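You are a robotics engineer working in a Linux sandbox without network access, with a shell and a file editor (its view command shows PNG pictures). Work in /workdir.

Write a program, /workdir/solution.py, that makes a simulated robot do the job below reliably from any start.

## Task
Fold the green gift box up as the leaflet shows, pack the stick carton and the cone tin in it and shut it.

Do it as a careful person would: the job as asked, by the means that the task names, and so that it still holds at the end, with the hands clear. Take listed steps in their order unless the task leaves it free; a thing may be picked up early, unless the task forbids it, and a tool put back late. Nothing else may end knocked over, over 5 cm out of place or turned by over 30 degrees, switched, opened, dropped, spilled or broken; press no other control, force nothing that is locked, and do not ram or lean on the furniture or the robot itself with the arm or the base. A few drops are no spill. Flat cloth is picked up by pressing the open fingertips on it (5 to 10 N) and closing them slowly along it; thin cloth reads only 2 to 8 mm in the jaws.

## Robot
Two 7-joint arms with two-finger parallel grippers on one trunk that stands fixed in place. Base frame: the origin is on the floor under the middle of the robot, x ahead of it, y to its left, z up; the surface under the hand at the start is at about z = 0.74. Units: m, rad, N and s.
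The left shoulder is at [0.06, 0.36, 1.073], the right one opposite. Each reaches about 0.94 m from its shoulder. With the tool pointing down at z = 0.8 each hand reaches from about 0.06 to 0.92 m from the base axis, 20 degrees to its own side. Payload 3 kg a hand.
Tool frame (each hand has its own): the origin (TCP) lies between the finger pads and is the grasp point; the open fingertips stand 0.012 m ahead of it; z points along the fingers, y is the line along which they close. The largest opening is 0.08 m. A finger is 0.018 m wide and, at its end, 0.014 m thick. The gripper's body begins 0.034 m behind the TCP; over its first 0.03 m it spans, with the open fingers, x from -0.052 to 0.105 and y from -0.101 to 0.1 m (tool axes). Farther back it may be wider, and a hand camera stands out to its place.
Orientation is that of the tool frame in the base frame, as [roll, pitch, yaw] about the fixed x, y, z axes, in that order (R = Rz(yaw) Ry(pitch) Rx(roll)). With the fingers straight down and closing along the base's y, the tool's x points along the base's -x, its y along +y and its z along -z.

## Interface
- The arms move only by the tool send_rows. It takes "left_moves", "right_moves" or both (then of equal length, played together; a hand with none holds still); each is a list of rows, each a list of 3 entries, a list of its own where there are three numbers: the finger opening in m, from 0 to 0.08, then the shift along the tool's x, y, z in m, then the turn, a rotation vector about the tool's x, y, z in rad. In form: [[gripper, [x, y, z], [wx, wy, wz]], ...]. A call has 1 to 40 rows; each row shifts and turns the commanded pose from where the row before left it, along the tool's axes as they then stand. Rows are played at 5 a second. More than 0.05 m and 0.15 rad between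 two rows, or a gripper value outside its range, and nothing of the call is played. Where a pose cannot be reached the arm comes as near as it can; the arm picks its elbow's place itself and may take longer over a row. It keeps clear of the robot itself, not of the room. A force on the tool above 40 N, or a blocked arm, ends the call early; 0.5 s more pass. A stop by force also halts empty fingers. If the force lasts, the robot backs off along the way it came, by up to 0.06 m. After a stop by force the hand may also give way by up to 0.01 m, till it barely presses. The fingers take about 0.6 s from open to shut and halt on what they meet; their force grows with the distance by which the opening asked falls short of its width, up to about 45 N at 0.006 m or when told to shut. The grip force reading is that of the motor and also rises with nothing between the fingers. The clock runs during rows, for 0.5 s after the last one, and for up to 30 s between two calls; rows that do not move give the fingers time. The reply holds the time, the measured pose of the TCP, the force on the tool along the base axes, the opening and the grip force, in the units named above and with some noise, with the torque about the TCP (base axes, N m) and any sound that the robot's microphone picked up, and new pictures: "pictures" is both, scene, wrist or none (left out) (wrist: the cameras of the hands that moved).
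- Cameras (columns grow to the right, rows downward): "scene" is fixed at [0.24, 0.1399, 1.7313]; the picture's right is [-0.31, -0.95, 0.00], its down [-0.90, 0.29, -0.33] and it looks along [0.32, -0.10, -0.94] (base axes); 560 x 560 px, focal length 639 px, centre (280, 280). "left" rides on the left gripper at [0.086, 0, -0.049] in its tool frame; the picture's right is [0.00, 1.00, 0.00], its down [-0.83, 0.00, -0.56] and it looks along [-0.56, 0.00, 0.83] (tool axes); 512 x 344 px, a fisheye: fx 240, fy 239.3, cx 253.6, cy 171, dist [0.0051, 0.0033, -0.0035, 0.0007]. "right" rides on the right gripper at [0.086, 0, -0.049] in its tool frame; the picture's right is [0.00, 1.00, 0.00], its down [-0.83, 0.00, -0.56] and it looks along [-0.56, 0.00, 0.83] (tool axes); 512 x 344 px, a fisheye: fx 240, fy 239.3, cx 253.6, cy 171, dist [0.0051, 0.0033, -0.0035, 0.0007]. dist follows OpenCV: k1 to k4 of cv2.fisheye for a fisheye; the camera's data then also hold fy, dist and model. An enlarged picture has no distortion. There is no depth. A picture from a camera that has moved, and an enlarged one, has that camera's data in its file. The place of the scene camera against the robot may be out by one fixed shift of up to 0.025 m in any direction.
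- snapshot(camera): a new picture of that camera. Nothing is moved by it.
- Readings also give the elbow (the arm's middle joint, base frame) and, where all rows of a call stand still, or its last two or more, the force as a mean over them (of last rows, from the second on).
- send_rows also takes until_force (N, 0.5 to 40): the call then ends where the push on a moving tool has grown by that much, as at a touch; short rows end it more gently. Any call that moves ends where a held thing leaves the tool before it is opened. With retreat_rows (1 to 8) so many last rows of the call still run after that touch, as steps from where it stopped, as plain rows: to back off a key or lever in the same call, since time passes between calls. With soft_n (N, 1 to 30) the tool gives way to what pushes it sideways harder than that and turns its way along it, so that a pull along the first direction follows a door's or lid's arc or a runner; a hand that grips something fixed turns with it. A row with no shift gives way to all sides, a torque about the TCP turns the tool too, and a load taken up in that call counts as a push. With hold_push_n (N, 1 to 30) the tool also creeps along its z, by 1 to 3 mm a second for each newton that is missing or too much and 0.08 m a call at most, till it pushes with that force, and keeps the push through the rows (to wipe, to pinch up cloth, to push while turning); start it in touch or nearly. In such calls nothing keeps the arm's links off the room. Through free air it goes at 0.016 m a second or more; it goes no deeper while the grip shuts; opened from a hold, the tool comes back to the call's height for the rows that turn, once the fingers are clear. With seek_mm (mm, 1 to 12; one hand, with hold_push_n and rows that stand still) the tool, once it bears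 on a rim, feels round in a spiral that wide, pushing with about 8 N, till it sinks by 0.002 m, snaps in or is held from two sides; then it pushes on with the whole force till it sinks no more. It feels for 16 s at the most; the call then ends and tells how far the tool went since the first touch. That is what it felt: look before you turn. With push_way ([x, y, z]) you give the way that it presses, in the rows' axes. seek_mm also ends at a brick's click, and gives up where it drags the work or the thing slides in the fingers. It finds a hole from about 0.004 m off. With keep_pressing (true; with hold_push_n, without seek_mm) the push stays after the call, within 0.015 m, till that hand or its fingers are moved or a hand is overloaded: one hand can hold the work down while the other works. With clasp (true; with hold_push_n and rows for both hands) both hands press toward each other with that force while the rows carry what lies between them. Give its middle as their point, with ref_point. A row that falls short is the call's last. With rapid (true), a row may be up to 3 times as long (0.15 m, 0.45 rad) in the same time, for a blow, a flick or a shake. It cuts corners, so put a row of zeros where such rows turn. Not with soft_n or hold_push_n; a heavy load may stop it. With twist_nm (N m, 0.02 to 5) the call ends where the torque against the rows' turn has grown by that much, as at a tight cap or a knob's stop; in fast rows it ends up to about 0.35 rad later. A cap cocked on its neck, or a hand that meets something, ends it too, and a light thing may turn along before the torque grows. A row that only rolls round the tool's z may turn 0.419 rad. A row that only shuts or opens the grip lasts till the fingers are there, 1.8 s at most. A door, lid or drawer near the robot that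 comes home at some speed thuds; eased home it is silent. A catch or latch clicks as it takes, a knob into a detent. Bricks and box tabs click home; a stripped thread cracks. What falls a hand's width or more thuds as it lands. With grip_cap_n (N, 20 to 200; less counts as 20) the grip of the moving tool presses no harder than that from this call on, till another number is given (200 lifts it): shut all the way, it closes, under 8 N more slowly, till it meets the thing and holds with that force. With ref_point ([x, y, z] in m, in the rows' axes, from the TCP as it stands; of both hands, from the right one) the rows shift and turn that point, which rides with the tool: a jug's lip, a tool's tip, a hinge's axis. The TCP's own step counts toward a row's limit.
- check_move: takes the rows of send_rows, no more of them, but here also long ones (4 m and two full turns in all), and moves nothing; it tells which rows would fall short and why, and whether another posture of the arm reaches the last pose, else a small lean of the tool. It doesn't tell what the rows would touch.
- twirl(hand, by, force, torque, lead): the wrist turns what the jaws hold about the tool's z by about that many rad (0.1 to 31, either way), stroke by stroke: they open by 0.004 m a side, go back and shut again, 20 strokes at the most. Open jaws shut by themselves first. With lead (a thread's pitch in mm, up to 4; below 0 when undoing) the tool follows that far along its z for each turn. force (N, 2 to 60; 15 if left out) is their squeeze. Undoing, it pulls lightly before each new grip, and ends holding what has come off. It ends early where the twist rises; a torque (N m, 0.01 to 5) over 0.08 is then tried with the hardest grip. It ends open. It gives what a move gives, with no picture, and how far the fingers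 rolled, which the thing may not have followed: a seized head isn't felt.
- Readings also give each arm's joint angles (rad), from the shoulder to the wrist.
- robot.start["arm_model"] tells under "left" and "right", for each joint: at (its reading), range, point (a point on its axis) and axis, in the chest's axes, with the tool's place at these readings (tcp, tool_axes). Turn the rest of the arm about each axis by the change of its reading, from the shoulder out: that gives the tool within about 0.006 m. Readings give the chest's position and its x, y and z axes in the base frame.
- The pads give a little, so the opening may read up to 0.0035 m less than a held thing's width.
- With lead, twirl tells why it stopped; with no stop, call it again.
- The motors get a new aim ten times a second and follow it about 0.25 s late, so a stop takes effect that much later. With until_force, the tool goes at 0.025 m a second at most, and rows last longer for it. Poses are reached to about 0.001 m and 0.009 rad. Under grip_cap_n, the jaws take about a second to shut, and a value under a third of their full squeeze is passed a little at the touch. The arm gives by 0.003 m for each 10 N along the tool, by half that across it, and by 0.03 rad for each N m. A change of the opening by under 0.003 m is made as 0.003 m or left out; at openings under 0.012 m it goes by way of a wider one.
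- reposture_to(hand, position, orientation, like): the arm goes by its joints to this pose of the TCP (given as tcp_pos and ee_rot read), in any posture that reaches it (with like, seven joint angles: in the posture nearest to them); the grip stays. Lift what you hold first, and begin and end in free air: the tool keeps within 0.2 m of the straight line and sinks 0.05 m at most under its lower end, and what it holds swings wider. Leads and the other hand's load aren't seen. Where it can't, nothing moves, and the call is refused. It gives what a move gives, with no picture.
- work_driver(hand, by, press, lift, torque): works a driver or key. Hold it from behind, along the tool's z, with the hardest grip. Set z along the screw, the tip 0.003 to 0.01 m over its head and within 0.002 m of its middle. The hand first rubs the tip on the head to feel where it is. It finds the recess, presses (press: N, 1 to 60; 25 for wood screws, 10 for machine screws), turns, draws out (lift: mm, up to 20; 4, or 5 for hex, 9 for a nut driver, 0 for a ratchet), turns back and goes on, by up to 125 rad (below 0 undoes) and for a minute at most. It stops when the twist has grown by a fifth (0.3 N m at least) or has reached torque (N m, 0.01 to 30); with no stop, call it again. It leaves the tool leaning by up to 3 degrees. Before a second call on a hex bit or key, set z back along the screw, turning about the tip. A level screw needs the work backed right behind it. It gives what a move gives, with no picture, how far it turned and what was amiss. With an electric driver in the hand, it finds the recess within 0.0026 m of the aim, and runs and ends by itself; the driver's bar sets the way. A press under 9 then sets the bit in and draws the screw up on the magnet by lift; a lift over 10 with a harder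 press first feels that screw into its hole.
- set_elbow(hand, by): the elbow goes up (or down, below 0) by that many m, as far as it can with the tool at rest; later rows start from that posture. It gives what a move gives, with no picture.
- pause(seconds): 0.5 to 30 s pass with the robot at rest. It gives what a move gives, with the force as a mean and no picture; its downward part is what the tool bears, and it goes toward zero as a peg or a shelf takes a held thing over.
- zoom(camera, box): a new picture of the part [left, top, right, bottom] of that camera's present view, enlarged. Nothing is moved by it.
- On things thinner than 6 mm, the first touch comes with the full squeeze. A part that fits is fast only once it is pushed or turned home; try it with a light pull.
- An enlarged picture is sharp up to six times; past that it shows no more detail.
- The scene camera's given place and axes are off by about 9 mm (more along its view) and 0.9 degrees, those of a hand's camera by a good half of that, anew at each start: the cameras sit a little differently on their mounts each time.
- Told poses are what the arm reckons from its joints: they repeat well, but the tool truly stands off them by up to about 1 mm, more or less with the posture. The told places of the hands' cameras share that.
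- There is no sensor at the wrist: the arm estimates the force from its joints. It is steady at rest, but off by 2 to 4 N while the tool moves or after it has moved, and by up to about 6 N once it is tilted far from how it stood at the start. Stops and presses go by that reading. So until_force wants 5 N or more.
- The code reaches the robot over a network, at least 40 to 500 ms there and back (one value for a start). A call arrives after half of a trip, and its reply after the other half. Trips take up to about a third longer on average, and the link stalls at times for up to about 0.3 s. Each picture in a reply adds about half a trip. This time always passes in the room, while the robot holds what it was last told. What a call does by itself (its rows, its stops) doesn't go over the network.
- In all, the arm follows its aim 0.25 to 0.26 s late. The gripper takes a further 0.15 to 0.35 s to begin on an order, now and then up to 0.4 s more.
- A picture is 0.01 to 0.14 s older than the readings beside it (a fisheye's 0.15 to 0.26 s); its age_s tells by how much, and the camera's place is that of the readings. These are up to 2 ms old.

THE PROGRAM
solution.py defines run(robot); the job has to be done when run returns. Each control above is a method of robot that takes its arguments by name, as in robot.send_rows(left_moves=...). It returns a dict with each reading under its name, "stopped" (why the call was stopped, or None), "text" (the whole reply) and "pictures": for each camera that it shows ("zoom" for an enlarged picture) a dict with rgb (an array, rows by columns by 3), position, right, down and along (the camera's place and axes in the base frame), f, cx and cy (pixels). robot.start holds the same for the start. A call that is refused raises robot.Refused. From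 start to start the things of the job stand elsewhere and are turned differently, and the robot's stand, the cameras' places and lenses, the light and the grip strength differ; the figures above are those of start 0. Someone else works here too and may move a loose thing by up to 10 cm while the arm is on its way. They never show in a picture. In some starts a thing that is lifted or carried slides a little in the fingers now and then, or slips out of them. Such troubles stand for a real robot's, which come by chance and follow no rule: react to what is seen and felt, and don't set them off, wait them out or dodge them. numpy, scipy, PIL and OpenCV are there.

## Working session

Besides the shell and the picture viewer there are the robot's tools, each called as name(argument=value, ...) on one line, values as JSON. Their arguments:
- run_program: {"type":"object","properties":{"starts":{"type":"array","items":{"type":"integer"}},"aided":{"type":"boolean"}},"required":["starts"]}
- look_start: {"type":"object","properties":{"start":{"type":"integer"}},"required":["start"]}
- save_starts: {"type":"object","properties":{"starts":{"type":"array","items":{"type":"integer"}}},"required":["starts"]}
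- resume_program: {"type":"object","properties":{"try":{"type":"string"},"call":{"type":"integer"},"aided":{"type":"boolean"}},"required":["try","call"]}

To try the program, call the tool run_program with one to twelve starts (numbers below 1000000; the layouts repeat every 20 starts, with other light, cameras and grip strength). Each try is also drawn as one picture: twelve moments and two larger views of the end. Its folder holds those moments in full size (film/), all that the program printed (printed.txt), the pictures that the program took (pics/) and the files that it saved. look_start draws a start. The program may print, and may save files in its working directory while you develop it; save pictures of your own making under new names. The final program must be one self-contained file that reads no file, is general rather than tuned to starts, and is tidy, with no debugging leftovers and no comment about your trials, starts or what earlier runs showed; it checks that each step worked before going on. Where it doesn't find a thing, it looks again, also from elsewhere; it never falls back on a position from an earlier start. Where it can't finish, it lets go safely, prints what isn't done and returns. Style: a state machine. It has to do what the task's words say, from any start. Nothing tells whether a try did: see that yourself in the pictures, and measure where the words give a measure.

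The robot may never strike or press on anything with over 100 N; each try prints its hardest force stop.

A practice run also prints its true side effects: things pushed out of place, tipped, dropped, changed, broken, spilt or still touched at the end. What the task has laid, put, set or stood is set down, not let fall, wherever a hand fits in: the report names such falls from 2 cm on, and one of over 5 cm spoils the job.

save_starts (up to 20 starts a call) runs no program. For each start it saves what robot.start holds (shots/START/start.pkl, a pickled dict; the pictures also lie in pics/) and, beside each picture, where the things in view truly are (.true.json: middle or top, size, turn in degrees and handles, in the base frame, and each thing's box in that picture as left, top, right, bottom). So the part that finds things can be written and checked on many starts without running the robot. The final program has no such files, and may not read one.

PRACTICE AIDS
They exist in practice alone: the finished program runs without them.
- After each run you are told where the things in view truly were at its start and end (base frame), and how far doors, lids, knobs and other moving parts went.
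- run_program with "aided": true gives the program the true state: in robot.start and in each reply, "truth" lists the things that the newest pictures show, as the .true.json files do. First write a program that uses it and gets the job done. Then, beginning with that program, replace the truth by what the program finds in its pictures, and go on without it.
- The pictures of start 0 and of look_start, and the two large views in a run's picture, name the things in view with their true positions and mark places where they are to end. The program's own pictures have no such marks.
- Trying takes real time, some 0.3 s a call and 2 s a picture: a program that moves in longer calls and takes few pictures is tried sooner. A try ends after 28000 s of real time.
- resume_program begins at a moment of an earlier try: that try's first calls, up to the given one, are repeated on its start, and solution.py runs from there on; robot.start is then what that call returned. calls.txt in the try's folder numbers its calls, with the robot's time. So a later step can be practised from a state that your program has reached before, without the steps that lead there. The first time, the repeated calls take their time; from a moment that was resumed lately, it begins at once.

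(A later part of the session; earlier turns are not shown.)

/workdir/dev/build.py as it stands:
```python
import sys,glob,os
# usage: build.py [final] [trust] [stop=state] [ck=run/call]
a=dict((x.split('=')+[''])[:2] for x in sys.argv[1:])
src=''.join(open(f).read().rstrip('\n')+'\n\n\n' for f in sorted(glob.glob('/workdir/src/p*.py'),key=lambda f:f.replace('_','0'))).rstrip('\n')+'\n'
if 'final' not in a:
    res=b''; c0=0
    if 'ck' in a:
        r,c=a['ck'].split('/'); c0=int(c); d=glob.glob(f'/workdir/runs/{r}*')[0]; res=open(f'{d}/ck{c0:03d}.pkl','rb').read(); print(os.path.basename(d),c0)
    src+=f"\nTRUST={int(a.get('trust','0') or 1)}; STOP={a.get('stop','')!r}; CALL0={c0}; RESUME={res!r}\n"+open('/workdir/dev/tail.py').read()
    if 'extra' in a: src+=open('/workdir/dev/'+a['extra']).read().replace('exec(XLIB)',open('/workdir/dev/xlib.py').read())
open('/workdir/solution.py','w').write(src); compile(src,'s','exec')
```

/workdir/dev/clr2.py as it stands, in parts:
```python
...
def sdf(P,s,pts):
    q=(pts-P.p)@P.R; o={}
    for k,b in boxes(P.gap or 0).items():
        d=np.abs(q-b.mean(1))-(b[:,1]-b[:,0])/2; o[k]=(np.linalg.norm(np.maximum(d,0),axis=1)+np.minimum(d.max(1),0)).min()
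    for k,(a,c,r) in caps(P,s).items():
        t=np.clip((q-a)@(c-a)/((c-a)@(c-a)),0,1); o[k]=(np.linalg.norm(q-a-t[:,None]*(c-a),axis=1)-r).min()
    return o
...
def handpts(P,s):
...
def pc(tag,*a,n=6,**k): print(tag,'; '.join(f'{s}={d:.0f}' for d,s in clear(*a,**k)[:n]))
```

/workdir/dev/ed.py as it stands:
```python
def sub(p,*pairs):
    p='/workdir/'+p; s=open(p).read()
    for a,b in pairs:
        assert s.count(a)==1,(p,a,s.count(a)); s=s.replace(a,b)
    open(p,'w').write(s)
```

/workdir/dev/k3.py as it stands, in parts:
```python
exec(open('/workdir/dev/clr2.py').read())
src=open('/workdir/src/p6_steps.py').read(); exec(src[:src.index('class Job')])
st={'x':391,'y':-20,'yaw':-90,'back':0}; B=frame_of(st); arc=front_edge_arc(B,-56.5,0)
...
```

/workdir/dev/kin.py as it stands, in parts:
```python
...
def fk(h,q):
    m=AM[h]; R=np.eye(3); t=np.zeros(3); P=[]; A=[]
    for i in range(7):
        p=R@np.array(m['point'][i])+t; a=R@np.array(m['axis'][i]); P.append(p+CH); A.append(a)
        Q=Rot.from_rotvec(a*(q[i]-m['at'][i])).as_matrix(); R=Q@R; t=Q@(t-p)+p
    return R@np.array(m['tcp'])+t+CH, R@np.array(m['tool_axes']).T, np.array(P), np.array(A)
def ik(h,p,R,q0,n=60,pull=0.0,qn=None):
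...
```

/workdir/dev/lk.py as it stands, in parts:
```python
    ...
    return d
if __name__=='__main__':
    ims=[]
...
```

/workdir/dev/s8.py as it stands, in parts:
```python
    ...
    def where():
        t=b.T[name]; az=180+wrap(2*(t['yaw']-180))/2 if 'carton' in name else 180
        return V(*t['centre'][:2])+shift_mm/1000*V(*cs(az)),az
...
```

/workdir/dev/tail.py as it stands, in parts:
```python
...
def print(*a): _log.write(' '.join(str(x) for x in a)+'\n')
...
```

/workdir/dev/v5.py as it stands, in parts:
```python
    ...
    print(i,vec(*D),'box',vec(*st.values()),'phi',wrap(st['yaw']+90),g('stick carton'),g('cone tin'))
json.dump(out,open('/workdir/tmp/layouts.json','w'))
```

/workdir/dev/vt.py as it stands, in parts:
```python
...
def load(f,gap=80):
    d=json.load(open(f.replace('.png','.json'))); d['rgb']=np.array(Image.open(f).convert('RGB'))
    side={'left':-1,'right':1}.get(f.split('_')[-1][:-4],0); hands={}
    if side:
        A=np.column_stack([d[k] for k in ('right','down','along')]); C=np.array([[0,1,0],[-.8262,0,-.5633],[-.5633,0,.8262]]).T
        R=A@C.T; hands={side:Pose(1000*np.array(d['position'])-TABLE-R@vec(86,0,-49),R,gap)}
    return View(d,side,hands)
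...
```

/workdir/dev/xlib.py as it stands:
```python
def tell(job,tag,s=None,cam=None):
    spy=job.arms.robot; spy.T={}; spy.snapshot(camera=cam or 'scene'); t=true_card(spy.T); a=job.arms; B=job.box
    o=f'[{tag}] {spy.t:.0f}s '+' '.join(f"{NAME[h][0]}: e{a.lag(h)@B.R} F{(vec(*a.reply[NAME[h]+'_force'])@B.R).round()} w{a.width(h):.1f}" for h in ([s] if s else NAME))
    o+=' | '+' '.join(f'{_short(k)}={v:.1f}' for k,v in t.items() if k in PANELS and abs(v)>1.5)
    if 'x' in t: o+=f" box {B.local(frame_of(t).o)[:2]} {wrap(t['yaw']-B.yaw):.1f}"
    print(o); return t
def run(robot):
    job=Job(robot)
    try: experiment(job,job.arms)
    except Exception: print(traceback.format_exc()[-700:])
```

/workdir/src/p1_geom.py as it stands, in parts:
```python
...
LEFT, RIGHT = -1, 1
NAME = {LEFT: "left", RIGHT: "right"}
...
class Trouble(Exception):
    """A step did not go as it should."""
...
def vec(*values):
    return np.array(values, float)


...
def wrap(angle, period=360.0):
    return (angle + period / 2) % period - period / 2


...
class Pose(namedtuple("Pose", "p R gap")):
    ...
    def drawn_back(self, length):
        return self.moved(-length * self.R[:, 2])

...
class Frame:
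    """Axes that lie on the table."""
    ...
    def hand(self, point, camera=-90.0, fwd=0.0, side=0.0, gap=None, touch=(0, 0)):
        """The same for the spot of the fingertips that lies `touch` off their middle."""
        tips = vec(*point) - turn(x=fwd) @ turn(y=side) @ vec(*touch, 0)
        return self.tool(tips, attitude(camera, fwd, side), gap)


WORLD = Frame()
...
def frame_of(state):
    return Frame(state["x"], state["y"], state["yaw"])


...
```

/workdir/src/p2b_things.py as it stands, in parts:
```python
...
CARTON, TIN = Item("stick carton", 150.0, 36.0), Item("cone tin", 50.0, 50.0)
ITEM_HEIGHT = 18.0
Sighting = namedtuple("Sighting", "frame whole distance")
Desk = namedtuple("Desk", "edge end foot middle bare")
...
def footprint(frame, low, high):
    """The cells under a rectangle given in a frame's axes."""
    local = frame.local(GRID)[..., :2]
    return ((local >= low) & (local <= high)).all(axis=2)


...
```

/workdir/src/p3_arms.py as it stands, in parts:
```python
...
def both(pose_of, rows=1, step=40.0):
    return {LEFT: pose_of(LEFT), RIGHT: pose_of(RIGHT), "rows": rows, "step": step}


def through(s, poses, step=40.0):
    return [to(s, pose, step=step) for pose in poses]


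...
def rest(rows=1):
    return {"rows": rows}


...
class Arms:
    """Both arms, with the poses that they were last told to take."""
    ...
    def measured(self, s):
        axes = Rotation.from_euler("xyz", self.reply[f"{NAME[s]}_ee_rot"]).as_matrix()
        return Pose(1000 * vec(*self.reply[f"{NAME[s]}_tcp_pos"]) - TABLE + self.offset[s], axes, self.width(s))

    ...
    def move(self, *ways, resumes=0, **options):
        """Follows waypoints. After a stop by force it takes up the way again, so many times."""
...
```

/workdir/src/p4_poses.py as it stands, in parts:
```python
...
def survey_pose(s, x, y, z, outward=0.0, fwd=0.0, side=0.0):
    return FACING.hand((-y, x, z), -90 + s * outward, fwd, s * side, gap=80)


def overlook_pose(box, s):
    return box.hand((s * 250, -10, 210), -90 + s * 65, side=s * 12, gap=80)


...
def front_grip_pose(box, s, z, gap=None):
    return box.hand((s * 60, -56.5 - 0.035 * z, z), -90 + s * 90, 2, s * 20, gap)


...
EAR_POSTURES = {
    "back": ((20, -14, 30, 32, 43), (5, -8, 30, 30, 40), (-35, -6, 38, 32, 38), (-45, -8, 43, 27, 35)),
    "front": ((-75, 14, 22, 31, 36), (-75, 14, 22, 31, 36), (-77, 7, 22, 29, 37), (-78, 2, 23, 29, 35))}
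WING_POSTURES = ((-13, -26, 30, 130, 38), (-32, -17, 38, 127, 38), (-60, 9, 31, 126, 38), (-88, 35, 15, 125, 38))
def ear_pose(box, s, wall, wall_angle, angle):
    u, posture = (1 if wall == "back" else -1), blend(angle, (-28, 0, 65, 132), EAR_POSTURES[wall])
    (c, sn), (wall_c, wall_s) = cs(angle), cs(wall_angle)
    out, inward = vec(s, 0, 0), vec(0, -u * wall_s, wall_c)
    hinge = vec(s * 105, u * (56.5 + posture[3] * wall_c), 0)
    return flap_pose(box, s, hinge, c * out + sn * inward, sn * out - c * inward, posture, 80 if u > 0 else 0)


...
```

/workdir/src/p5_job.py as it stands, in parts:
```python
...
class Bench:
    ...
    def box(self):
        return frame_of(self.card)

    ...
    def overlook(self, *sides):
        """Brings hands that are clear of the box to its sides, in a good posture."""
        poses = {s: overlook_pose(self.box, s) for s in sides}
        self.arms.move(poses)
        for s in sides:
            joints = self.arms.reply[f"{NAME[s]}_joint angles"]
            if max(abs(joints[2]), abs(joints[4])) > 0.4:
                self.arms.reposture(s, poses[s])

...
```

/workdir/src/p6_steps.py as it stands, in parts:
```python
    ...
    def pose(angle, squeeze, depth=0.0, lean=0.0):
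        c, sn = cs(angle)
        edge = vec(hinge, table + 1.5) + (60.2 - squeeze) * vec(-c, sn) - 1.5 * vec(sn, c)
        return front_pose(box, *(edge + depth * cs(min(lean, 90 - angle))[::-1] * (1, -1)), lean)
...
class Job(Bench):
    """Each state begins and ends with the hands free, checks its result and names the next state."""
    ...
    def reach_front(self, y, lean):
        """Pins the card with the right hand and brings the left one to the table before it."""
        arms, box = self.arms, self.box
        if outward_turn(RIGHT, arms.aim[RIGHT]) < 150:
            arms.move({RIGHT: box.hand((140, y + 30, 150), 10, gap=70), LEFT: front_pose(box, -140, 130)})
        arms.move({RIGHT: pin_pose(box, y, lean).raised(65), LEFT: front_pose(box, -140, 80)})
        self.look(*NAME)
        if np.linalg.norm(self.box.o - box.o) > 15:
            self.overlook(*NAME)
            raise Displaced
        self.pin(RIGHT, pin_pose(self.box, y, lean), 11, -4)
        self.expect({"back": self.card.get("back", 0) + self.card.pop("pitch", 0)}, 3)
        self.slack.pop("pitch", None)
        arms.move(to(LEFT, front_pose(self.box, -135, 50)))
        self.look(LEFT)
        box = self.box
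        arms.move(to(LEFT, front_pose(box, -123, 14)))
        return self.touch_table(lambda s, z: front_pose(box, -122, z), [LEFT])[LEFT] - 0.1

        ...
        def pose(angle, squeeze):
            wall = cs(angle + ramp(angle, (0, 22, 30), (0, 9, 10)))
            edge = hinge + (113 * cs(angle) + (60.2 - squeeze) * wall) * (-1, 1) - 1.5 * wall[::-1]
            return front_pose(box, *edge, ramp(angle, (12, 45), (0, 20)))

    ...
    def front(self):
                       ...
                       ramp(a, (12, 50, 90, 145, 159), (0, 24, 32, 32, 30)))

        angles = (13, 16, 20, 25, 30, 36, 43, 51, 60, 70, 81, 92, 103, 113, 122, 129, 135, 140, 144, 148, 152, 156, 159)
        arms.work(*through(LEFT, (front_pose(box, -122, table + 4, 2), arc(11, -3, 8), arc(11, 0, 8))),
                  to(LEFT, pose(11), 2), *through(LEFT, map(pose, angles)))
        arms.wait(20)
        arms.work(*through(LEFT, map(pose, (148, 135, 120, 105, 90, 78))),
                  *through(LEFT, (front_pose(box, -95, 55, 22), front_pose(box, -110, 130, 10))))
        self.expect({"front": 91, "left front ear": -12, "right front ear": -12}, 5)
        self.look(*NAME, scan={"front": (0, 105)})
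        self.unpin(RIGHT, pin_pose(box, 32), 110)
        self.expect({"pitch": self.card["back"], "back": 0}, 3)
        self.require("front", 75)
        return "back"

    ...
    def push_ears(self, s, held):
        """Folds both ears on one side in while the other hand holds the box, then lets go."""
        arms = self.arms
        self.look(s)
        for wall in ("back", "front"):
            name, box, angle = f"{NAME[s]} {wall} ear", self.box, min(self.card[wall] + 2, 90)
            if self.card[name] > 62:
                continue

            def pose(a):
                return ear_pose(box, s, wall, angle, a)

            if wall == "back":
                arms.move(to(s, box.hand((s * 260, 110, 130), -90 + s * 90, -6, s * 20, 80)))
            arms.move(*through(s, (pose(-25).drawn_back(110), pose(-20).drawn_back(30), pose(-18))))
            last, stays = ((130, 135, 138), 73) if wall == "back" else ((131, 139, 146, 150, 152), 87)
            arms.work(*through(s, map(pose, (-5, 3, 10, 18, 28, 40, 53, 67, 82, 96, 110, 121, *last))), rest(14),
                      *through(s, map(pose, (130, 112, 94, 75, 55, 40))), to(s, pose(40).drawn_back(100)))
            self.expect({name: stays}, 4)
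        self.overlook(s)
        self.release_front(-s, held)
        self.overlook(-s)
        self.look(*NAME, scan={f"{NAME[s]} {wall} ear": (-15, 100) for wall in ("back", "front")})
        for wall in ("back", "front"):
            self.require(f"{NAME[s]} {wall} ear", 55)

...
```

```bash
cd /workdir; for r in $(ls -d runs/* | tail -2); do echo $r; cat $r/log.txt | cut -c1-200; done
```

```text
runs/084_start13
== survey #0 0s
== clear #12 19s
  desk [ 345. -684.  843.  -84.] card [ 490.6 -101.7  145.7] {'stick carton': (array([448., 282.]), 26), 'cone tin': (array([ 639., -346.]), 0)} [ 2.5 -0.6  2.   0.1 -0.3  0.   0.2 -1.1 -0.1] [ 0.9 -3
  NOTE #22 47s send_rows left hand out of reach, approached as far as the arm can: row 23 (row 23: the arm is stretched; short by 0.011 m and 0.035 rad)
Traceback (most recent call last):
  File "solution.py", line 1672, in run
    state=getattr(job,state.replace(' ','_'))()
  File "solution.py", line 1225, in clear
    self.clear_room()
    ~~~~~~~~~~~~~~~^^
  File "solution.py", line 1221, in clear_room
    self.park(item, busy)
    ~~~~~~~~~^^^^^^^^^^^^
  File "solution.py", line 1152, in park
    self.overlook(s)
    ~~~~~~~~~~~~~^^^
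  File "solution.py", line 954, in overlook
    self.arms.move(poses)
    ~~~~~~~~~~~~~~^^^^^^^
  File "solution.py", line 1649, in _move
    try: _mv(self,*w,**k)
         ~~~^^^^^^^^^^^^^
  File "solution.py", line 702, in move
    raise Trouble("a pose was out of reach")
<run_path>.Trouble: a pose was out of reach

{'x': np.float64(492.0), 'y': np.float64(-102.4), 'yaw': np.float64(145.4)}
runs/084_start4
== survey #0 0s
== clear #12 17s
  desk [ 246. -687.  738.  -78.] card [448.  -44.1 -94.9] {'stick carton': (array([467., 299.]), -74), 'cone tin': (array([ 531., -412.]), 50)} [-1.7  0.2  3.  -0.4 -0.2 -0.   0.3 -1.6 -0.1] [-3.5 -1.
== align #22 40s
  look #25 43s ag 0.97 at [449.1 -43.5 -94.9] cpu 0.3 err [-0.6  0.6] -0.4 
  look #30 52s ag 0.95 at [393.3 -24.9 -90.5] cpu 0.3 err [-0.8  0.6] -0.2 
== crease #32 58s
  look #36 63s ag 0.98 at [392.6 -26.5 -90.6] cpu 0.2 err [0.9 0. ] -0.3 
  look #39 68s ag 0.96 at [392.1 -25.6 -90.3] cpu 0.2 err [-0.2 -0.5] -0.1 
  NOTE #43 73s send_rows stopped in row 6 (left hand): the force on the tool passed its limit at 40 N (the readings are from after the stop); the commanded pose is now the measured one
  look #48 85s ag 0.94 at [392.  -27.  -90.6] cpu 0.8 err [0.4 0.6] -0.3 pitch=16/16
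== front #48 85s
  look #51 87s ag 0.89 at [391.2 -26.1 -90.1] cpu 0.2 err [-0.4 -0.2] 0.2 
  look #54 91s ag 0.94 at [391.2 -26.9 -90.6] cpu 0.2 err [ 0.5 -0.4] 0.1 
  look #67 136s ag 0.95 at [390.9 -26.4 -90.6] cpu 1.8 err [ 0.  -0.5] 0.1 front=93/94
== back #68 140s
  look #73 147s ag 0.97 at [391.4 -27.  -90.9] cpu 0.2 err [0.4 0.4] -0.3 
  look #77 151s ag 0.97 at [391.4 -26.5 -91.2] cpu 0.2 err [0.5 0.1] -0.3 
  look #87 188s ag 0.85 at [385.4 -27.3 -92.2] cpu 1.7 err [ 0.7 -0.6] -0.1 back=nan/84
== shift #87 188s
  look #89 188s ag 0.85 at [385.8 -26.9 -92.3] cpu 0.4 err [ 0.2 -0.2] -0.2 
  look #95 202s ag 0.92 at [480.   59.2 -89.9] cpu 0.1 err [ 0.7 -0.6] -0.2 
  NOTE #100 217s send_rows stopped in row 10 (right hand): the force on the tool passed its limit at 40 N (the readings are from after the stop); the commanded pose is now the measured one
Traceback (most recent call last):
  File "solution.py", line 1672, in run
    state=getattr(job,state.replace(' ','_'))()
  File "solution.py", line 1405, in shift
    self.push_ears(RIGHT, goal)
    ~~~~~~~~~~~~~~^^^^^^^^^^^^^
  File "solution.py", line 1422, in push_ears
    arms.move(*through(s, (pose(-25).drawn_back(110), pose(-20).drawn_back(30), pose(-18))))
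    ~~~~~~~~~^^^^^^^^^^^^^^^^^^^^^^^^^^^^^^^^^^^^^^^^^^^^^^^^^^^^^^^^^^^^^^^^^^^^^^^^^^^^^^^
  File "solution.py", line 1649, in _move
    try: _mv(self,*w,**k)
         ~~~^^^^^^^^^^^^^
  File "solution.py", line 708, in move
    raise Trouble("a hand met something")
<run_path>.Trouble: a hand met something

{'right front ear': -34.6, 'left front ear': -33.9, 'front': 87.5, 'back': 75.6, 'left back ear': -6.4, 'right back ear': 70.1, 'x': np.float64(482.6), 'y': np.float64(62.4), 'yaw': np.float64(-89.3)}
```

```bash
cd /workdir; cat > dev/k1.py <<'EOF'
exec(open('/workdir/dev/clr2.py').read())
st={'x':480,'y':60,'yaw':-90,'front':88,'back':85}; B=frame_of(st)
for s in (RIGHT,):
    n=f'{NAME[s]} front ear'; t={**st,n:-36,f'{NAME[s]} back ear':72,f'{NAME[-s]} front ear':-36}
    for a,d in ((-52,110),(-50,70),(-47,30),(-46,15),(-46,0),(-36,0)):
        pc(f'{n} {a} {d}',t,{s:ear_pose(B,s,'front',90,a).drawn_back(d),-s:front_grip_pose(B,-s,25,0)},n=9)
    for a,d in ((-25,110),(-18,0),(0,0),(65,0),(138,0)):
        pc(f'back {a} {d}',{**t,'right back ear':max(a,-8)},{s:ear_pose(B,s,'back',87,a).drawn_back(d),-s:front_grip_pose(B,-s,25,0)},n=9)
    for z in (100,60,29): pc(f'hold {z}',t,{-s:front_grip_pose(B,-s,z,40)})
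EOF
python3 dev/k1.py | sed 's/[lr]\.\(tip\|mid\|up\)[+-]\/front=[-0-9]*; //g'; python3 - <<'EOF'
import pickle,glob
for n in (67,87,95):
    d=pickle.load(open(f'/workdir/runs/084_start4/look{n:03d}.pkl','rb')); print({k:round(v) for k,v in d['prior'].items() if isinstance(k,str)},{k:round(v) for k,v in d['truth'].items() if abs(v)>2})
EOF
```

```text
right front ear -52 110 l.body/front=-1; l.body/left front ear=9
right front ear -50 70 l.body/front=-1; l.body/left front ear=9
right front ear -47 30 l.body/front=-1; r.tip-/right front ear=8; l.body/left front ear=9
right front ear -46 15 l.body/front=-1; r.tip-/right front ear=4; l.body/left front ear=9
right front ear -46 0 l.body/front=-1; r.mid-/right front ear=-1; r.tip-/right front ear=4; l.mid-/front=7
right front ear -36 0 r.mid-/right front ear=-3; r.tip-/right front ear=-1; l.body/front=-1; l.mid-/front=7
back -25 110 l.body/front=-1; l.body/left front ear=9
back -18 0 l.body/front=-1; r.tip-/right back ear=6; r.nub/right wing=8
back 0 0 l.body/front=-1; r.tip-/right back ear=-1; r.mid-/right back ear=8
back 65 0 l.body/front=-1; r.tip-/right back ear=1; r.tip+/front=9
back 138 0 l.body/front=-1; r.tip-/right back ear=1; r.body/right wing=5; l.mid-/front=7
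hold 100 
hold 60 
hold 29 l.body/front=2
{'x': 391, 'y': -27, 'yaw': -91, 'back': 15, 'front': 91, 'left front ear': -12, 'right front ear': -12} {'back': 12, 'front': 93, 'right front ear': -34, 'left front ear': -34, 'x': 391, 'y': -26, 'yaw': -91}
{'x': 391, 'y': -27, 'yaw': -91, 'back': 85, 'front': 95, 'left front ear': -33, 'right front ear': -36, 'lid': 0, 'left back ear': -8, 'right back ear': -8} {'right back ear': -6, 'left front ear': -34, 'left back ear': -6, 'right front ear': -34, 'x': 386, 'y': -27, 'yaw': -92}
{'x': 480, 'y': 60, 'yaw': -90, 'back': 84, 'front': 93, 'left front ear': -34, 'right front ear': -34, 'lid': 1, 'left back ear': -7, 'right back ear': -7} {'left front ear': -34, 'front': 88, 'back': 82, 'left back ear': -6, 'right front ear': -34, 'x': 481, 'y': 60, 'yaw': -90}
```

```bash
cd /workdir; python3 - <<'EOF'
exec(open('dev/ed.py').read())
sub('src/p4_poses.py',
 ('"front": ((-75, 14, 22, 31, 36), (-75, 14, 22, 31, 36),','"front": ((-75, 19, 12, 31, 36), (-75, 14, 22, 31, 36),'),
 ('''    return box.hand((s * 250, -10, 210), -90 + s * 65, side=s * 12, gap=80)''',
  '''    facing = Frame(np.clip(box.o[0], 380, 540), np.clip(box.o[1], -90, 90), np.clip(wrap(box.yaw + 90), -10, 10) - 90)
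    return facing.hand((s * 250, -10, 210), -90 + s * 65, side=s * 12, gap=80)'''))
sub('src/p6_steps.py',
 ('"left front ear": -12, "right front ear": -12','"left front ear": -33, "right front ear": -33'),
 ("""            arms.move(*through(s, (pose(-25).drawn_back(110), pose(-20).drawn_back(30), pose(-18))))
""","""            first = min(self.card[name], 0) - 11
            arms.move(*through(s, (pose(first - 7).drawn_back(110), pose(first - 2).drawn_back(30), pose(first))))
"""),
 ("map(pose, (-5, 3, 10, 18, 28, 40, 53, 67, 82, 96, 110, 121, *last))), rest(14),\n",
  "map(pose, (*np.arange(first + 12, 24, 8), 28, 40, 53, 67, 82, 96, 110, 121, *last))), rest(14),\n"))
EOF
python3 dev/k1.py | sed 's/[lr]\.\(tip\|mid\|up\)[+-]\/front=[-0-9]*; //g' | head -6; python3 dev/build.py trust ck=084_start4/87
```

```text
right front ear -52 110 l.body/front=-1; l.body/left front ear=9
right front ear -50 70 l.body/front=-1; l.body/left front ear=9
right front ear -47 30 l.body/front=-1; l.body/left front ear=9
right front ear -46 15 l.body/front=-1; r.tip-/right front ear=7; l.body/left front ear=9
right front ear -46 0 l.body/front=-1; r.mid-/right front ear=3; r.tip-/right front ear=5; l.mid-/front=7
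right front ear -36 0 l.body/front=-1; r.mid-/right front ear=-0; r.tip-/right front ear=0; l.mid-/front=7
084_start4 87
```

resume_program(try="084_start4", call=87, aided=true)

```text
start 4: the program ran to its end; ended at 222 s after 17 calls; force stops 1, the hardest at 40 N; side effects: gift mailer front is still touched; gift mailer right front ear is still touched; picture: runs/085_start4/film.png
truly, at the start (base frame, m): green gift box middle [0.448, -0.044, 0.741], turned -95.0 degrees; stick carton middle [0.468, 0.299, 0.749], turned -74.0 degrees; green gift box inside top [0.452, -0.044, 0.743], turned -95.0 degrees; cone tin middle [0.533, -0.411, 0.749], turned -62.0 degrees; green gift box left back ear middle [0.545, 0.078, 0.741], turned to 0.0 degrees (shut 90.0, open 0.0); green gift box left lid wing middle [0.631, 0.061, 0.741], turned to 0.0 degrees (shut 90.0, open 0.0); green gift box left wall top middle [0.463, 0.128, 0.741], turned to 0.0 degrees (shut 90.0, open 0.0); green gift box left inner wall middle [0.465, 0.161, 0.741], turned to 0.0 degrees (shut 90.0, open 0.0); green gift box left outer wall middle [0.46, 0.094, 0.741], turned to 0.0 degrees (shut 90.0, open 0.0); green gift box right back ear middle [0.523, -0.181, 0.742], turned to -0.0 degrees (shut 90.0, open 0.0); green gift box back wall middle [0.535, -0.051, 0.741], turned to 0.0 degrees (shut 90.0, open 0.0); green gift box lid middle [0.62, -0.058, 0.742], turned to -0.0 degrees (shut 90.0, open 0.0); green gift box right inner wall middle [0.431, -0.249, 0.741], turned to 0.0 degrees (shut 90.0, open 0.0); green gift box right wall top middle [0.434, -0.216, 0.741], turned to 0.0 degrees (shut 90.0, open 0.0); green gift box right outer wall middle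 [0.437, -0.183, 0.741], turned to -0.0 degrees (shut 90.0, open 0.0); green gift box right lid wing middle [0.611, -0.177, 0.742], turned to 0.0 degrees (shut 90.0, open 0.0)
truly, at the end (base frame, m): green gift box middle [0.483, 0.062, 0.742], turned -89.0 degrees; stick carton middle [0.378, 0.404, 0.749], turned -90.0 degrees; green gift box inside top [0.487, 0.062, 0.743], turned -89.0 degrees; green gift box right front ear middle [0.451, -0.036, 0.772], turned to 107.5 degrees (shut 90.0, open 0.0); green gift box right outer wall middle [0.486, -0.077, 0.742], turned to 0.1 degrees (shut 90.0, open 0.0); green gift box left front ear middle [0.408, 0.186, 0.77], turned to -33.9 degrees (shut 90.0, open 0.0); green gift box front wall middle [0.425, 0.061, 0.772], turned to 87.7 degrees (shut 90.0, open 0.0); green gift box right back ear middle [0.526, -0.051, 0.776], turned to 69.9 degrees (shut 90.0, open 0.0); green gift box right wall top middle [0.486, -0.111, 0.742], turned to -0.0 degrees (shut 90.0, open 0.0); green gift box left outer wall middle [0.48, 0.201, 0.742], turned to 0.3 degrees (shut 90.0, open 0.0); green gift box right inner wall middle [0.487, -0.144, 0.742], turned to -0.0 degrees (shut 90.0, open 0.0); green gift box left wall top middle [0.479, 0.235, 0.742], turned to -0.5 degrees (shut 90.0, open 0.0); green gift box right lid wing middle [0.57, -0.056, 0.855], turned to 0.2 degrees (shut 90.0, open 0.0); green gift box back wall middle [0.547, 0.063, 0.771], turned to 75.9 degrees (shut 90.0, open 0.0); green gift box left back ear middle [0.546, 0.193, 0.769], turned to -6.4 degrees (shut 90.0, open 0.0); green gift box left inner wall middle [0.478, 0.268, 0.742], turned to 0.4 degrees (shut 90.0, open 0.0)
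truly, parts that move: green gift box left back ear turns from 90 (shut) to 0 (open) degrees: 0 at the start, -18.2 to 0 on the way, -6.4 at the end; green gift box left lid wing turns from 90 (shut) to 0 (open) degrees: 0 at the start, 0 to 0 on the way, 0 at the end; green gift box left wall top turns from 90 (shut) to 0 (open) degrees: 0 at the start, -0.6 to 0 on the way, -0.5 at the end; green gift box left inner wall turns from 90 (shut) to 0 (open) degrees: 0 at the start, 0 to 0.6 on the way, 0.4 at the end; green gift box left outer wall turns from 90 (shut) to 0 (open) degrees: 0 at the start, 0 to 2.8 on the way, 0.3 at the end; green gift box right back ear turns from 90 (shut) to 0 (open) degrees: -0 at the start, -18.2 to 69.9 on the way, 69.9 at the end; green gift box back wall turns from 90 (shut) to 0 (open) degrees: 0 at the start, 0 to 144.1 on the way, 75.9 at the end; green gift box lid turns from 90 (shut) to 0 (open) degrees: -0 at the start, -0.8 to 0.2 on the way, 0.1 at the end
```

```bash
cd /workdir; cat $(ls -d runs/* | tail -1)/log.txt | cut -c1-200
```

```text
== shift #87 188s
  look #89 188s ag 0.85 at [385.6 -26.8 -92.3] cpu 0.4 err [ 0.1 -0.4] -0.2 
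  look #95 200s ag 0.89 at [479.1  59.4 -90.3] cpu 0.2 err [ 0.6 -0.7] -0.3 
  NOTE #101 222s send_rows right hand out of reach, approached as far as the arm can: row 16 (row 16: the arm would meet the other arm; short by 0.006 m and 0.017 rad)
   self.push_ears(RIGHT, goal)
    ~~~~~~~~~~~~~~^^^^^^^^^^^^^
  File "solution.py", line 1426, in push_ears
    arms.work(*through(s, map(pose, (*np.arange(first + 12, 24, 8), 28, 40, 53, 67, 82, 96, 110, 121, *last))), rest(14),
    ~~~~~~~~~^^^^^^^^^^^^^^^^^^^^^^^^^^^^^^^^^^^^^^^^^^^^^^^^^^^^^^^^^^^^^^^^^^^^^^^^^^^^^^^^^^^^^^^^^^^^^^^^^^^^^^^^^^^^
              *through(s, map(pose, (130, 112, 94, 75, 55, 40))), to(s, pose(40).drawn_back(100)))
              ^^^^^^^^^^^^^^^^^^^^^^^^^^^^^^^^^^^^^^^^^^^^^^^^^^^^^^^^^^^^^^^^^^^^^^^^^^^^^^^^^^^^
  File "solution.py", line 716, in work
    self.move(*ways, resumes=2, **options)
    ~~~~~~~~~^^^^^^^^^^^^^^^^^^^^^^^^^^^^^
  File "solution.py", line 1651, in _move
    try: _mv(self,*w,**k)
         ~~~^^^^^^^^^^^^^
  File "solution.py", line 702, in move
    raise Trouble("a pose was out of reach")
<run_path>.Trouble: a pose was out of reach

{'right front ear': 107.5, 'left front ear': -33.9, 'front': 87.7, 'right back ear': 69.9, 'back': 75.9, 'left back ear': -6.4, 'x': np.float64(482.6), 'y': np.float64(62.0), 'yaw': np.float64(-88.7)}
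```

```bash
cd /workdir; cat > dev/k4.py <<'EOF'
exec(open('/workdir/dev/clr2.py').read())
st={'x':480,'y':60,'yaw':-90,'front':88,'back':85}; B=frame_of(st)
def sep(L,R):
    return np.linalg.norm(L.drawn_back(207).p-R.drawn_back(207).p), min(min(sdf(R,RIGHT,p).values()) for p in handpts(L,LEFT).values())
base=EAR_POSTURES['front']
for s in (RIGHT,LEFT):
  for hx,hl,hz,side in ((60,20,25,23),(70,23,27,23),(60,20,25,30),(70,22,26.5,29)):
    EAR_POSTURES['front']=base[:3]+((-78,2,side,29,35),)
    H=B.hand((-s*hx,-56.5-.035*hz,hz),-90-s*90,2,-s*hl,0); n=f'{NAME[s]} front ear'
    for a in (134,152):
        hs={s:ear_pose(B,s,'front',90,a),-s:H}
        pc(f'{s} {hx} {hl} {side} a={a} sep %.0f %.0f'%sep(hs[LEFT],hs[RIGHT]),{**st,n:a,f'{NAME[s]} back ear':72,f'{NAME[-s]} front ear':-34 if s>0 else 87},hs,skip=[('front','tip'),('front','mid'),('front','up'),(n,'tip')])
EOF
python3 dev/k4.py; grep -E "^#(9[6-9]|10[01]) " runs/085_start4/moves.txt | cut -c1-250
```

```text
1 60 20 23 a=134 sep 316 52 l.body/front=-1; r.mid+/right front ear=2; r.up+/right front ear=6; l.body/left front ear=9
1 60 20 23 a=152 sep 304 40 l.body/front=-1; r.mid+/right front ear=1; r.up+/right front ear=6; l.body/left front ear=9
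1 70 23 23 a=134 sep 337 64 l.body/front=-1; l.body/left front ear=0; r.mid+/right front ear=2; r.up+/right front ear=6; l.up+/left front ear=9; l.up-/left front ear=9
1 70 23 23 a=152 sep 325 52 l.body/front=-1; l.body/left front ear=0; r.mid+/right front ear=1; r.up+/right front ear=6; l.up+/left front ear=9; l.up-/left front ear=9
1 60 20 30 a=134 sep 340 64 l.body/front=-1; r.mid+/right front ear=3; r.up+/right front ear=8; l.body/left front ear=9
1 60 20 30 a=152 sep 328 53 l.body/front=-1; r.mid+/right front ear=2; r.up+/right front ear=7; l.body/left front ear=9
1 70 22 29 a=134 sep 353 73 l.body/front=-1; l.body/left front ear=0; r.mid+/right front ear=3; r.up+/right front ear=8; l.up+/left front ear=9; l.up-/left front ear=9
1 70 22 29 a=152 sep 342 62 l.body/front=-1; l.body/left front ear=0; r.mid+/right front ear=2; r.up+/right front ear=6; l.up+/left front ear=9; l.up-/left front ear=9
-1 60 20 23 a=134 sep 316 52 r.body/front=-1; l.mid-/left front ear=1; l.up-/left front ear=6; r.body/right front ear=9
-1 60 20 23 a=152 sep 304 40 r.body/front=-1; l.mid-/left front ear=1; l.up-/left front ear=6; r.body/right front ear=9
-1 70 23 23 a=134 sep 337 64 r.body/front=-1; r.body/right front ear=0; l.mid-/left front ear=1; l.up-/left front ear=6; r.up-/right front ear=8; r.up+/right front ear=9
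-1 70 23 23 a=152 sep 325 52 r.body/front=-1; r.body/right front ear=0; l.mid-/left front ear=1; l.up-/left front ear=6; r.up-/right front ear=8; r.up+/right front ear=9
-1 60 20 30 a=134 sep 340 64 r.body/front=-1; l.mid-/left front ear=4; l.up-/left front ear=8; r.body/right front ear=9
-1 60 20 30 a=152 sep 328 53 r.body/front=-1; l.mid-/left front ear=2; l.up-/left front ear=7; r.body/right front ear=9
-1 70 22 29 a=134 sep 353 73 r.body/front=-1; r.body/right front ear=0; l.mid-/left front ear=3; l.up-/left front ear=8; r.up-/right front ear=8; r.up+/right front ear=9
-1 70 22 29 a=152 sep 342 62 r.body/front=-1; r.body/right front ear=0; l.mid-/left front ear=2; l.up-/left front ear=6; r.up-/right front ear=8; r.up+/right front ear=9
#96 202s push_ears:1422 l [422. 124.  36.] e[ 0.4 -0.4  3.6] F[-0. -2. 10.] w2.6 j[ 0.9  0.4 -0.3  2.5  1.5  0.3 -2.4] r [ 589. -205.  141.] e[-0.3  0.5 -0.1] F[ 1.  0. -2.] w80.0 j[ 0.3  0.3 -0.1  2.2  0.6  0.8 -1.8]
#97 204s push_ears:1424 l [422. 124.  36.] e[ 0.4 -0.4  3.6] F[-2.  0. 15.] w2.6 j[ 0.9  0.4 -0.3  2.5  1.5  0.3 -2.4] r [517. -99.  45.] e[-0.3  0.2  0.6] F[ 3.  0. -1.] w80.0 j[ 0.3  0.5  0.1  2.2  1.   0.6 -2.2]
#99 214s push_ears:1426 l [422. 124.  36.] e[ 0.7 -0.2  3.4] F[-3.  2. 13.] w2.6 j[ 0.9  0.4 -0.3  2.5  1.5  0.3 -2.4] r [ 488. -133.  137.] e[-0.   0.6  0.3] F[ 2. -0. -3.] w80.0 j[ 0.3  0.2  0.1  2.4  1.1  0.7 -1.7]
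#100 218s push_ears:1424 l [422. 124.  36.] e[ 0.8 -0.1  3.4] F[-2.  2. 12.] w2.6 j[ 0.9  0.4 -0.3  2.5  1.5  0.3 -2.4] r [380. -60.  42.] e[-0.4  0.2  0. ] F[ 1.  0. -0.] w0.0 j[ 2.1  0.9 -1.   2.5  2.   0.5 -0.9]
#101 222s push_ears:1426 l [422. 124.  36.] e[ 1.2 -0.1  3.3] F[-1.  2. 10.] w2.6 j[ 0.9  0.4 -0.3  2.5  1.5  0.3 -2.4] r [459. -53.  40.] e[0. 0. 0.] F[ 1. -2. -2.] w0.0 j[ 1.8  0.9 -1.1  2.3  1.8  0.9 -0.9]
```

```bash
cd /workdir; grep -E "^#(11[6-9]|12[01]|13[1-6]) " runs/082_start4/moves.txt | sed 's/ e\[[^]]*\] F\[[^]]*\]//g' | cut -c1-250; grep -E "^#(9[6-9]|10[01]) " runs/084_start4/moves.txt | sed 's/ e\[[^]]*\] F\[[^]]*\]//g'| cut -c1-250; python3 - <<'EOF'
import pickle
S=pickle.load(open('/workdir/shots/3/start.pkl','rb')); print(S['arm_model']['right']['range']); print(S['arm_model']['right']['point']); print(S['arm_model']['right']['axis'],S['arm_model']['right']['at'])
EOF
```

```text
#116 244s push_ears:1420 l [422. 124.  36.] w2.6 j[ 0.9  0.4 -0.3  2.5  1.5  0.3 -2.4] r [ 590. -205.  141.] w80.0 j[-0.   0.3  0.2  2.2  0.5  0.7 -1.7]
#117 246s push_ears:1421 l [422. 124.  36.] w2.6 j[ 0.9  0.4 -0.3  2.5  1.5  0.3 -2.4] r [518. -99.  45.] w80.0 j[-0.   0.5  0.4  2.2  0.8  0.5 -2.1]
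#118 254s push_ears:1422 l [422. 124.  36.] w2.6 j[ 0.9  0.4 -0.3  2.5  1.5  0.3 -2.4] r [ 491. -133.  137.] w80.0 j[-0.1  0.2  0.5  2.4  1.   0.6 -1.7]
#119 257s push_ears:1421 l [422. 124.  36.] w2.6 j[ 0.9  0.4 -0.3  2.5  1.5  0.3 -2.4] r [391. -79.  42.] w0.0 j[ 0.6  0.4  0.2  2.4  2.5  0.1 -2.1]
#120 265s push_ears:1422 l [422. 124.  36.] w2.6 j[ 0.9  0.4 -0.3  2.5  1.5  0.3 -2.4] r [ 416. -125.  132.] w0.0 j[-0.1  0.   0.8  2.7  1.3  0.2 -0.9]
#121 267s overlook:953 l [422. 124.  36.] w2.6 j[ 0.9  0.4 -0.3  2.5  1.5  0.3 -2.4] r [ 469. -193.  222.] w80.0 j[-0.2 -0.2  0.6  2.6  0.5  0.7 -1.2]
#131 284s push_ears:1420 l [587. 327. 141.] w79.6 j[ 0.4  0.3 -0.4  2.2  0.6  0.9 -2. ] r [422.  -4.  36.] w2.6 j[ 0.5  0.5  0.4  2.4  1.   0.1 -1.8]
#132 286s push_ears:1421 l [517. 221.  45.] w79.6 j[ 0.4  0.5 -0.2  2.3  1.   0.8 -2.5] r [422.  -4.  36.] w2.6 j[ 0.5  0.5  0.4  2.4  1.   0.1 -1.8]
#133 294s push_ears:1422 l [491. 254. 137.] w79.6 j[ 0.4  0.1 -0.3  2.5  1.   0.8 -1.9] r [422.  -4.  36.] w2.6 j[ 0.5  0.5  0.4  2.4  1.   0.1 -1.8]
#134 297s push_ears:1421 l [390. 199.  42.] w0.0 j[ 0.7  0.3 -0.1  2.7  2.2  0.3 -1.9] r [422.  -4.  36.] w2.6 j[ 0.5  0.5  0.4  2.4  1.   0.1 -1.8]
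#135 304s push_ears:1422 l [414. 245. 132.] w0.0 j[ 0.5 -0.1 -0.1  2.8  1.2  0.3 -1. ] r [422.  -4.  36.] w2.6 j[ 0.5  0.5  0.4  2.4  1.   0.1 -1.8]
#136 306s overlook:953 l [466. 314. 222.] w79.6 j[ 0.2 -0.3 -0.2  2.7  0.2  0.7 -1.2] r [422.  -4.  36.] w2.6 j[ 0.5  0.5  0.4  2.4  1.   0.1 -1.8]
#96 203s push_ears:1421 l [422. 124.  36.] w2.6 j[ 0.9  0.4 -0.3  2.5  1.5  0.3 -2.4] r [ 591. -205.  141.] w80.0 j[ 0.3  0.3 -0.1  2.2  0.6  0.8 -1.8]
#97 205s push_ears:1422 l [422. 124.  36.] w2.6 j[ 0.9  0.4 -0.3  2.5  1.5  0.3 -2.4] r [518. -99.  45.] w80.0 j[ 0.3  0.5  0.1  2.2  1.   0.6 -2.2]
#99 215s push_ears:1424 l [422. 124.  36.] w2.6 j[ 0.9  0.4 -0.3  2.5  1.5  0.3 -2.4] r [ 491. -133.  137.] w80.0 j[ 0.2  0.2  0.1  2.4  1.   0.7 -1.7]
#100 217s push_ears:1422 l [424. 125.  40.] w2.6 j[ 0.9  0.4 -0.3  2.5  1.5  0.3 -2.4] r [389. -85.  56.] w1.0 j[ 0.6  0.3  0.2  2.4  2.4  0.1 -1.9]
[[-2.86234, 2.86234], [-1.72788, 1.72788], [-2.86234, 2.86234], [0.10472, 3.03687], [-2.86234, 2.86234], [-0.57596, 3.12414], [-3.64774, 2.07694]]
[[0.06, -0.36, 0.0], [0.06, -0.36, 0.0], [0.0616, -0.3593, 0.316], [0.1351, -0.3219, 0.3155], [0.4609, -0.156, 0.1719], [0.4609, -0.156, 0.1719], [0.5393, -0.116, 0.0649]]
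[[0.0, 0.0, 1.0], [-0.3906, 0.9206, 0.0], [0.0051, 0.0022, 1.0], [-0.4537, 0.8911, 0.0004], [0.7423, 0.3782, -0.5531], [-0.4541, 0.8909, -0.0003], [0.0006, 0.0, -1.0]] [0.40125, 0.00559, 0.06964, 2.15129, -0.00087, 0.98419, 0.47054]
```

View /workdir/runs/085_start4/film.png

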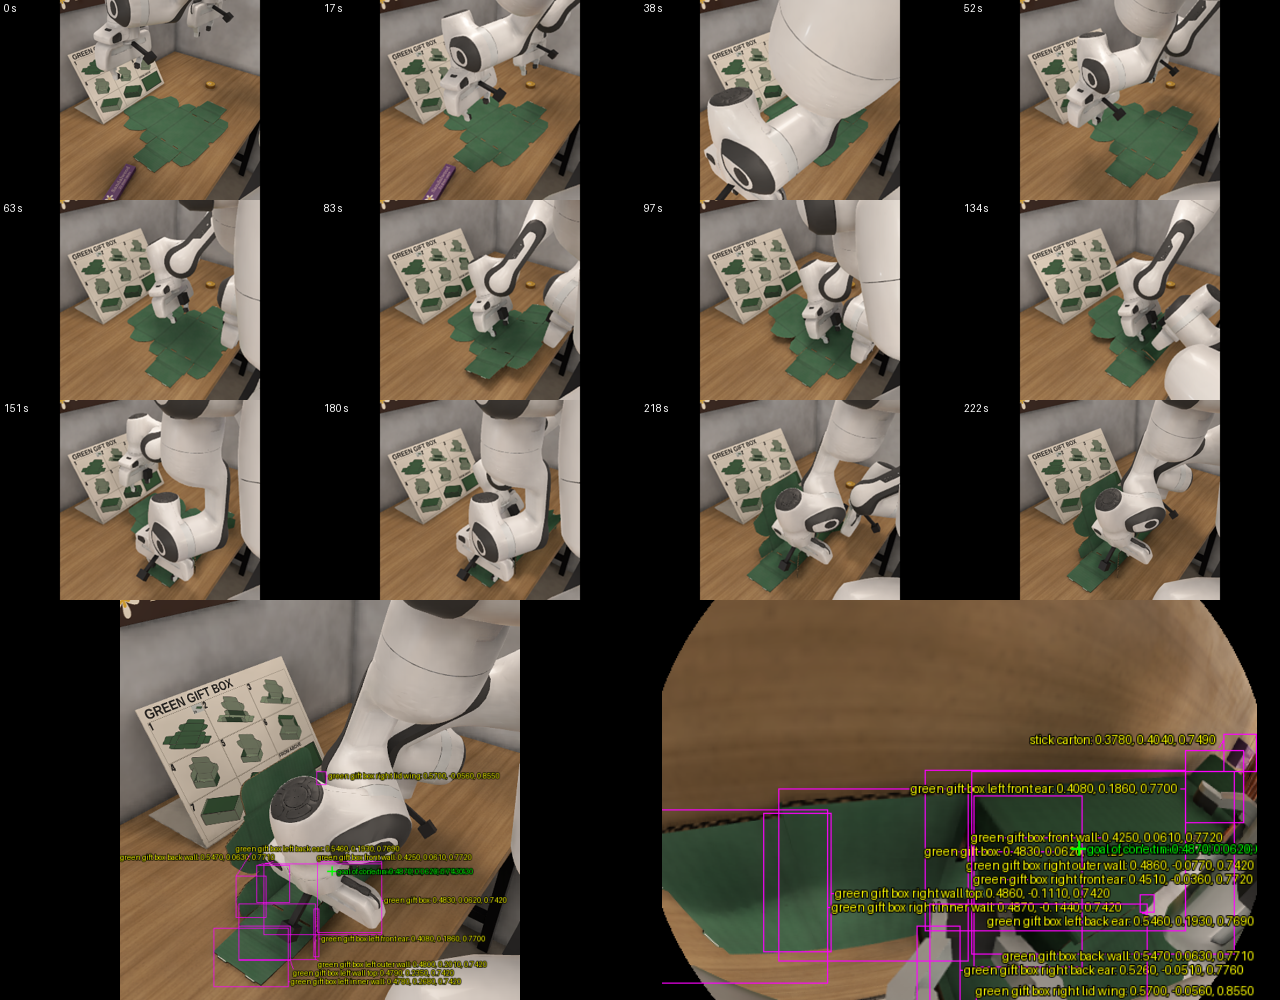

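```bash
cd /workdir; sed -n '1,4p;24,26p' runs/082_start4/calls.txt | cut -c1-300; ls runs/082_start4 | grep -v "^look\|^ck"; ls runs/082_start4/pics | head -8
```

```text
1 1.6 s send_rows
2 1.6 s snapshot
3 1.7 s snapshot
4 11.9 s send_rows
24 44.0 s snapshot
25 44.0 s snapshot
26 45.8 s send_rows
calls.txt
film
film.png
log.txt
moves.txt
pics
printed.txt
solution.py
000_left.json
000_left.png
000_right.json
000_right.png
000_scene.json
000_scene.png
002_left.json
002_left.png
```

```bash
cd /workdir; cat > dev/dry.py <<'EOF'
import glob,pickle,sys,json,builtins
src=''.join(open(f).read()+'\n' for f in sorted(glob.glob('/workdir/src/p*.py'),key=lambda f:f.replace('_','0')))
exec(src.replace('raise Trouble(','(').replace('raise Displaced','pass'))
np.set_printoptions(precision=1,suppress=True,linewidth=200)
S=pickle.load(open('/workdir/shots/3/start.pkl','rb')); AM={h:{k:np.array(v) for k,v in m.items() if k!='note'} for h,m in S['arm_model'].items() if h in('left','right')}; CH=vec(0,0,1.073)
def fk(h,q):
    m=AM[h]; R=np.eye(3); t=np.zeros(3); P=[]; A=[]
    for i in range(7):
        p=R@m['point'][i]+t; a=R@m['axis'][i]; P.append(p+CH); A.append(a)
        Q=cv2.Rodrigues(a*(q[i]-m['at'][i]))[0]; R=Q@R; t=Q@(t-p)+p
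    return R@m['tcp']+t+CH,R@m['tool_axes'].T,np.array(P),np.array(A)
def ik(h,p,R,q,n=12,pull=None):
    q=np.array(q,float); lo,hi=AM[h]['range'].T
    for _ in range(n):
        c,Q,P,A=fk(h,q); e=np.r_[p-c,.3*cv2.Rodrigues(R@Q.T)[0].ravel()]
        if np.abs(e).max()<3e-4 and pull is None: break
        J=np.vstack([np.cross(A,c-P).T,.3*A.T]); w=np.ones(7)
        for _ in range(2):
            Ji=(J*w).T@np.linalg.inv((J*w)@J.T+1e-5*np.eye(6)); d=Ji@e
            w=np.where(((q+d>hi-.03)&(d>0))|((q+d<lo+.03)&(d<0)),1e-3,w)
        if pull is not None: d+=.3*(np.eye(7)-Ji@J)@(pull-q)
        q=np.clip(q+d*min(1,.2/max(1e-9,np.abs(d).max())),lo,hi)
    return q,1000*np.linalg.norm(e),P
def segd(a,b,c,d):
    t=np.linspace(0,1,8)[:,None]; return np.linalg.norm((a+t*(b-a))[:,None]-(c+t*(d-c))[None],axis=2).min()*1000
class Fake:
    class Refused(Exception): pass
    def __init__(s):
        s.q={h:vec(*S[h+'_joint angles']) for h in AM}; s.P={h:fk(h,s.q[h])[2] for h in AM}; s.pose={h:list(fk(h,s.q[h])[:2]) for h in AM}; s.w={h:.08 for h in AM}; s.t=0; s.rec=[]; s.start=s.rep()
    def rep(s):
        r={'text':'heard: click','stopped':None}
        for h in AM: r.update({h+'_tcp_pos':s.pose[h][0],h+'_ee_rot':Rotation.from_matrix(s.pose[h][1]).as_euler('xyz'),h+'_width':max(s.w[h],.009),h+'_joint angles':s.q[h]})
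        return r
    def send_rows(s,**k):
        rows={h:k[h+'_moves'] for h in AM if h+'_moves' in k}; f=sys._getframe(2); f=f.f_back if f.f_code.co_name=='work' else f
        st={h:dict(j5=0,j6=9,j4=0,err=0,dq=0) for h in rows}; near=999
        for i in range(len(next(iter(rows.values())))):
            for h in rows:
                g,d,w=rows[h][i]; p,R=s.pose[h]; p2,R2=p+R@d,R@cv2.Rodrigues(np.array(w))[0]; q0=s.q[h]
                if np.any(d) or np.any(w):
                    s.q[h],e,s.P[h]=ik(h,p2,R2,s.q[h]); o=st[h]; q=s.q[h]
                    o.update(j5=max(o['j5'],abs(q[4])),j6=min(o['j6'],abs(q[5])),j4=max(o['j4'],q[3]),err=max(o['err'],e),dq=max(o['dq'],abs(q-q0).max()))
                s.pose[h]=[p2,R2]; s.w[h]=g
            L,Rr=([s.P[h][3],s.P[h][5],s.P[h][6]] for h in('left','right')); near=min(near,*(segd(*L[a:a+2],*Rr[b:b+2]) for a in(0,1) for b in(0,1))); s.t+=.2
        s.t+=.8; s.rec.append((s.state,f.f_code.co_name,st,near,{h:s.q[h].copy() for h in AM})); return s.rep()
    def reposture_to(s,hand,position,orientation,like):
        s.pose[hand]=[vec(*position),Rotation.from_euler('xyz',orientation).as_matrix()]; s.q[hand],e,s.P[hand]=ik(hand,*s.pose[hand],like,40,vec(*like)); s.t+=2; return s.rep()
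    def pause(s,seconds): s.t+=seconds
LAY=json.load(open('/workdir/tmp/layouts.json'))
class Dry(Job):
    def look(self,*a,**k): return []
    def note_items(self,*a): return True
    def feel_front_edge(self,t): return 0.
    def touch_table(self,pose_at,sides): Job.touch_table(self,pose_at,sides); return {s:0. for s in sides}
def best_sighting(views,card,item,area): return namedtuple('S','frame whole')(JOB.items[item],True)
Arms.views=lambda *a:[]
def dry(n,stop='done'):
    global JOB
    L=LAY[str(n)]; r=Fake(); JOB=job=Dry(r); job.card=dict(L['st']); e,end,foot=L['desk']
    job.desk=Desk(e,end,foot,end+600,footprint(WORLD,(e+5,end+5),(foot-10,end+1195))); job.items={CARTON:Frame(*L['carton']),TIN:Frame(*L['tin'])}; state='clear'; r.state='survey'
    job.arms.move(both(lambda s:survey_pose(s,430,-s*170,190,0,-10,5)))
    for _ in range(40):
        if state==stop: break
        r.state=state; state=getattr(job,state.replace(' ','_'))()
    return r
def flags(rec):
    state,fn,st,near,q=rec; o=[]
    for h,v in st.items():
        if v['j5']>2.2: o.append(f"{h[0]}:j5={v['j5']:.1f}")
        if v['dq']>.5: o.append(f"{h[0]}:dq={v['dq']:.1f}")
        if v['j4']>2.93: o.append(f"{h[0]}:j4={v['j4']:.2f}")
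        if v['err']>2: o.append(f"{h[0]}:SHORT={v['err']:.0f}")
        if abs(q[h][2])>.9: o.append(f"{h[0]}:j3={q[h][2]:.1f}")
    if near<190: o.append(f'near={near:.0f}')
    return o
if __name__=='__main__':
    if sys.argv[1]=='v':
        r=dry(int(sys.argv[2]))
        for rec in r.rec:
            if any(a in rec[0]+rec[1] for a in sys.argv[3:]): print(rec[0],rec[1],*(f'{h[0]}{rec[4][h]}' for h in rec[2]),round(rec[3]),*flags(rec))
    else:
        for n in sys.argv[1:]:
            r=dry(int(n)); print(n,f'{r.t:.0f}s','; '.join(f'{rec[0]}/{rec[1]} '+','.join(flags(rec)) for rec in r.rec if flags(rec)))
EOF
time python3 dev/dry.py v 4 push_ears frontfront 2>&1 | tail -40
```

```text
real	0m29.698s
user	0m25.992s
sys	0m3.508s
```

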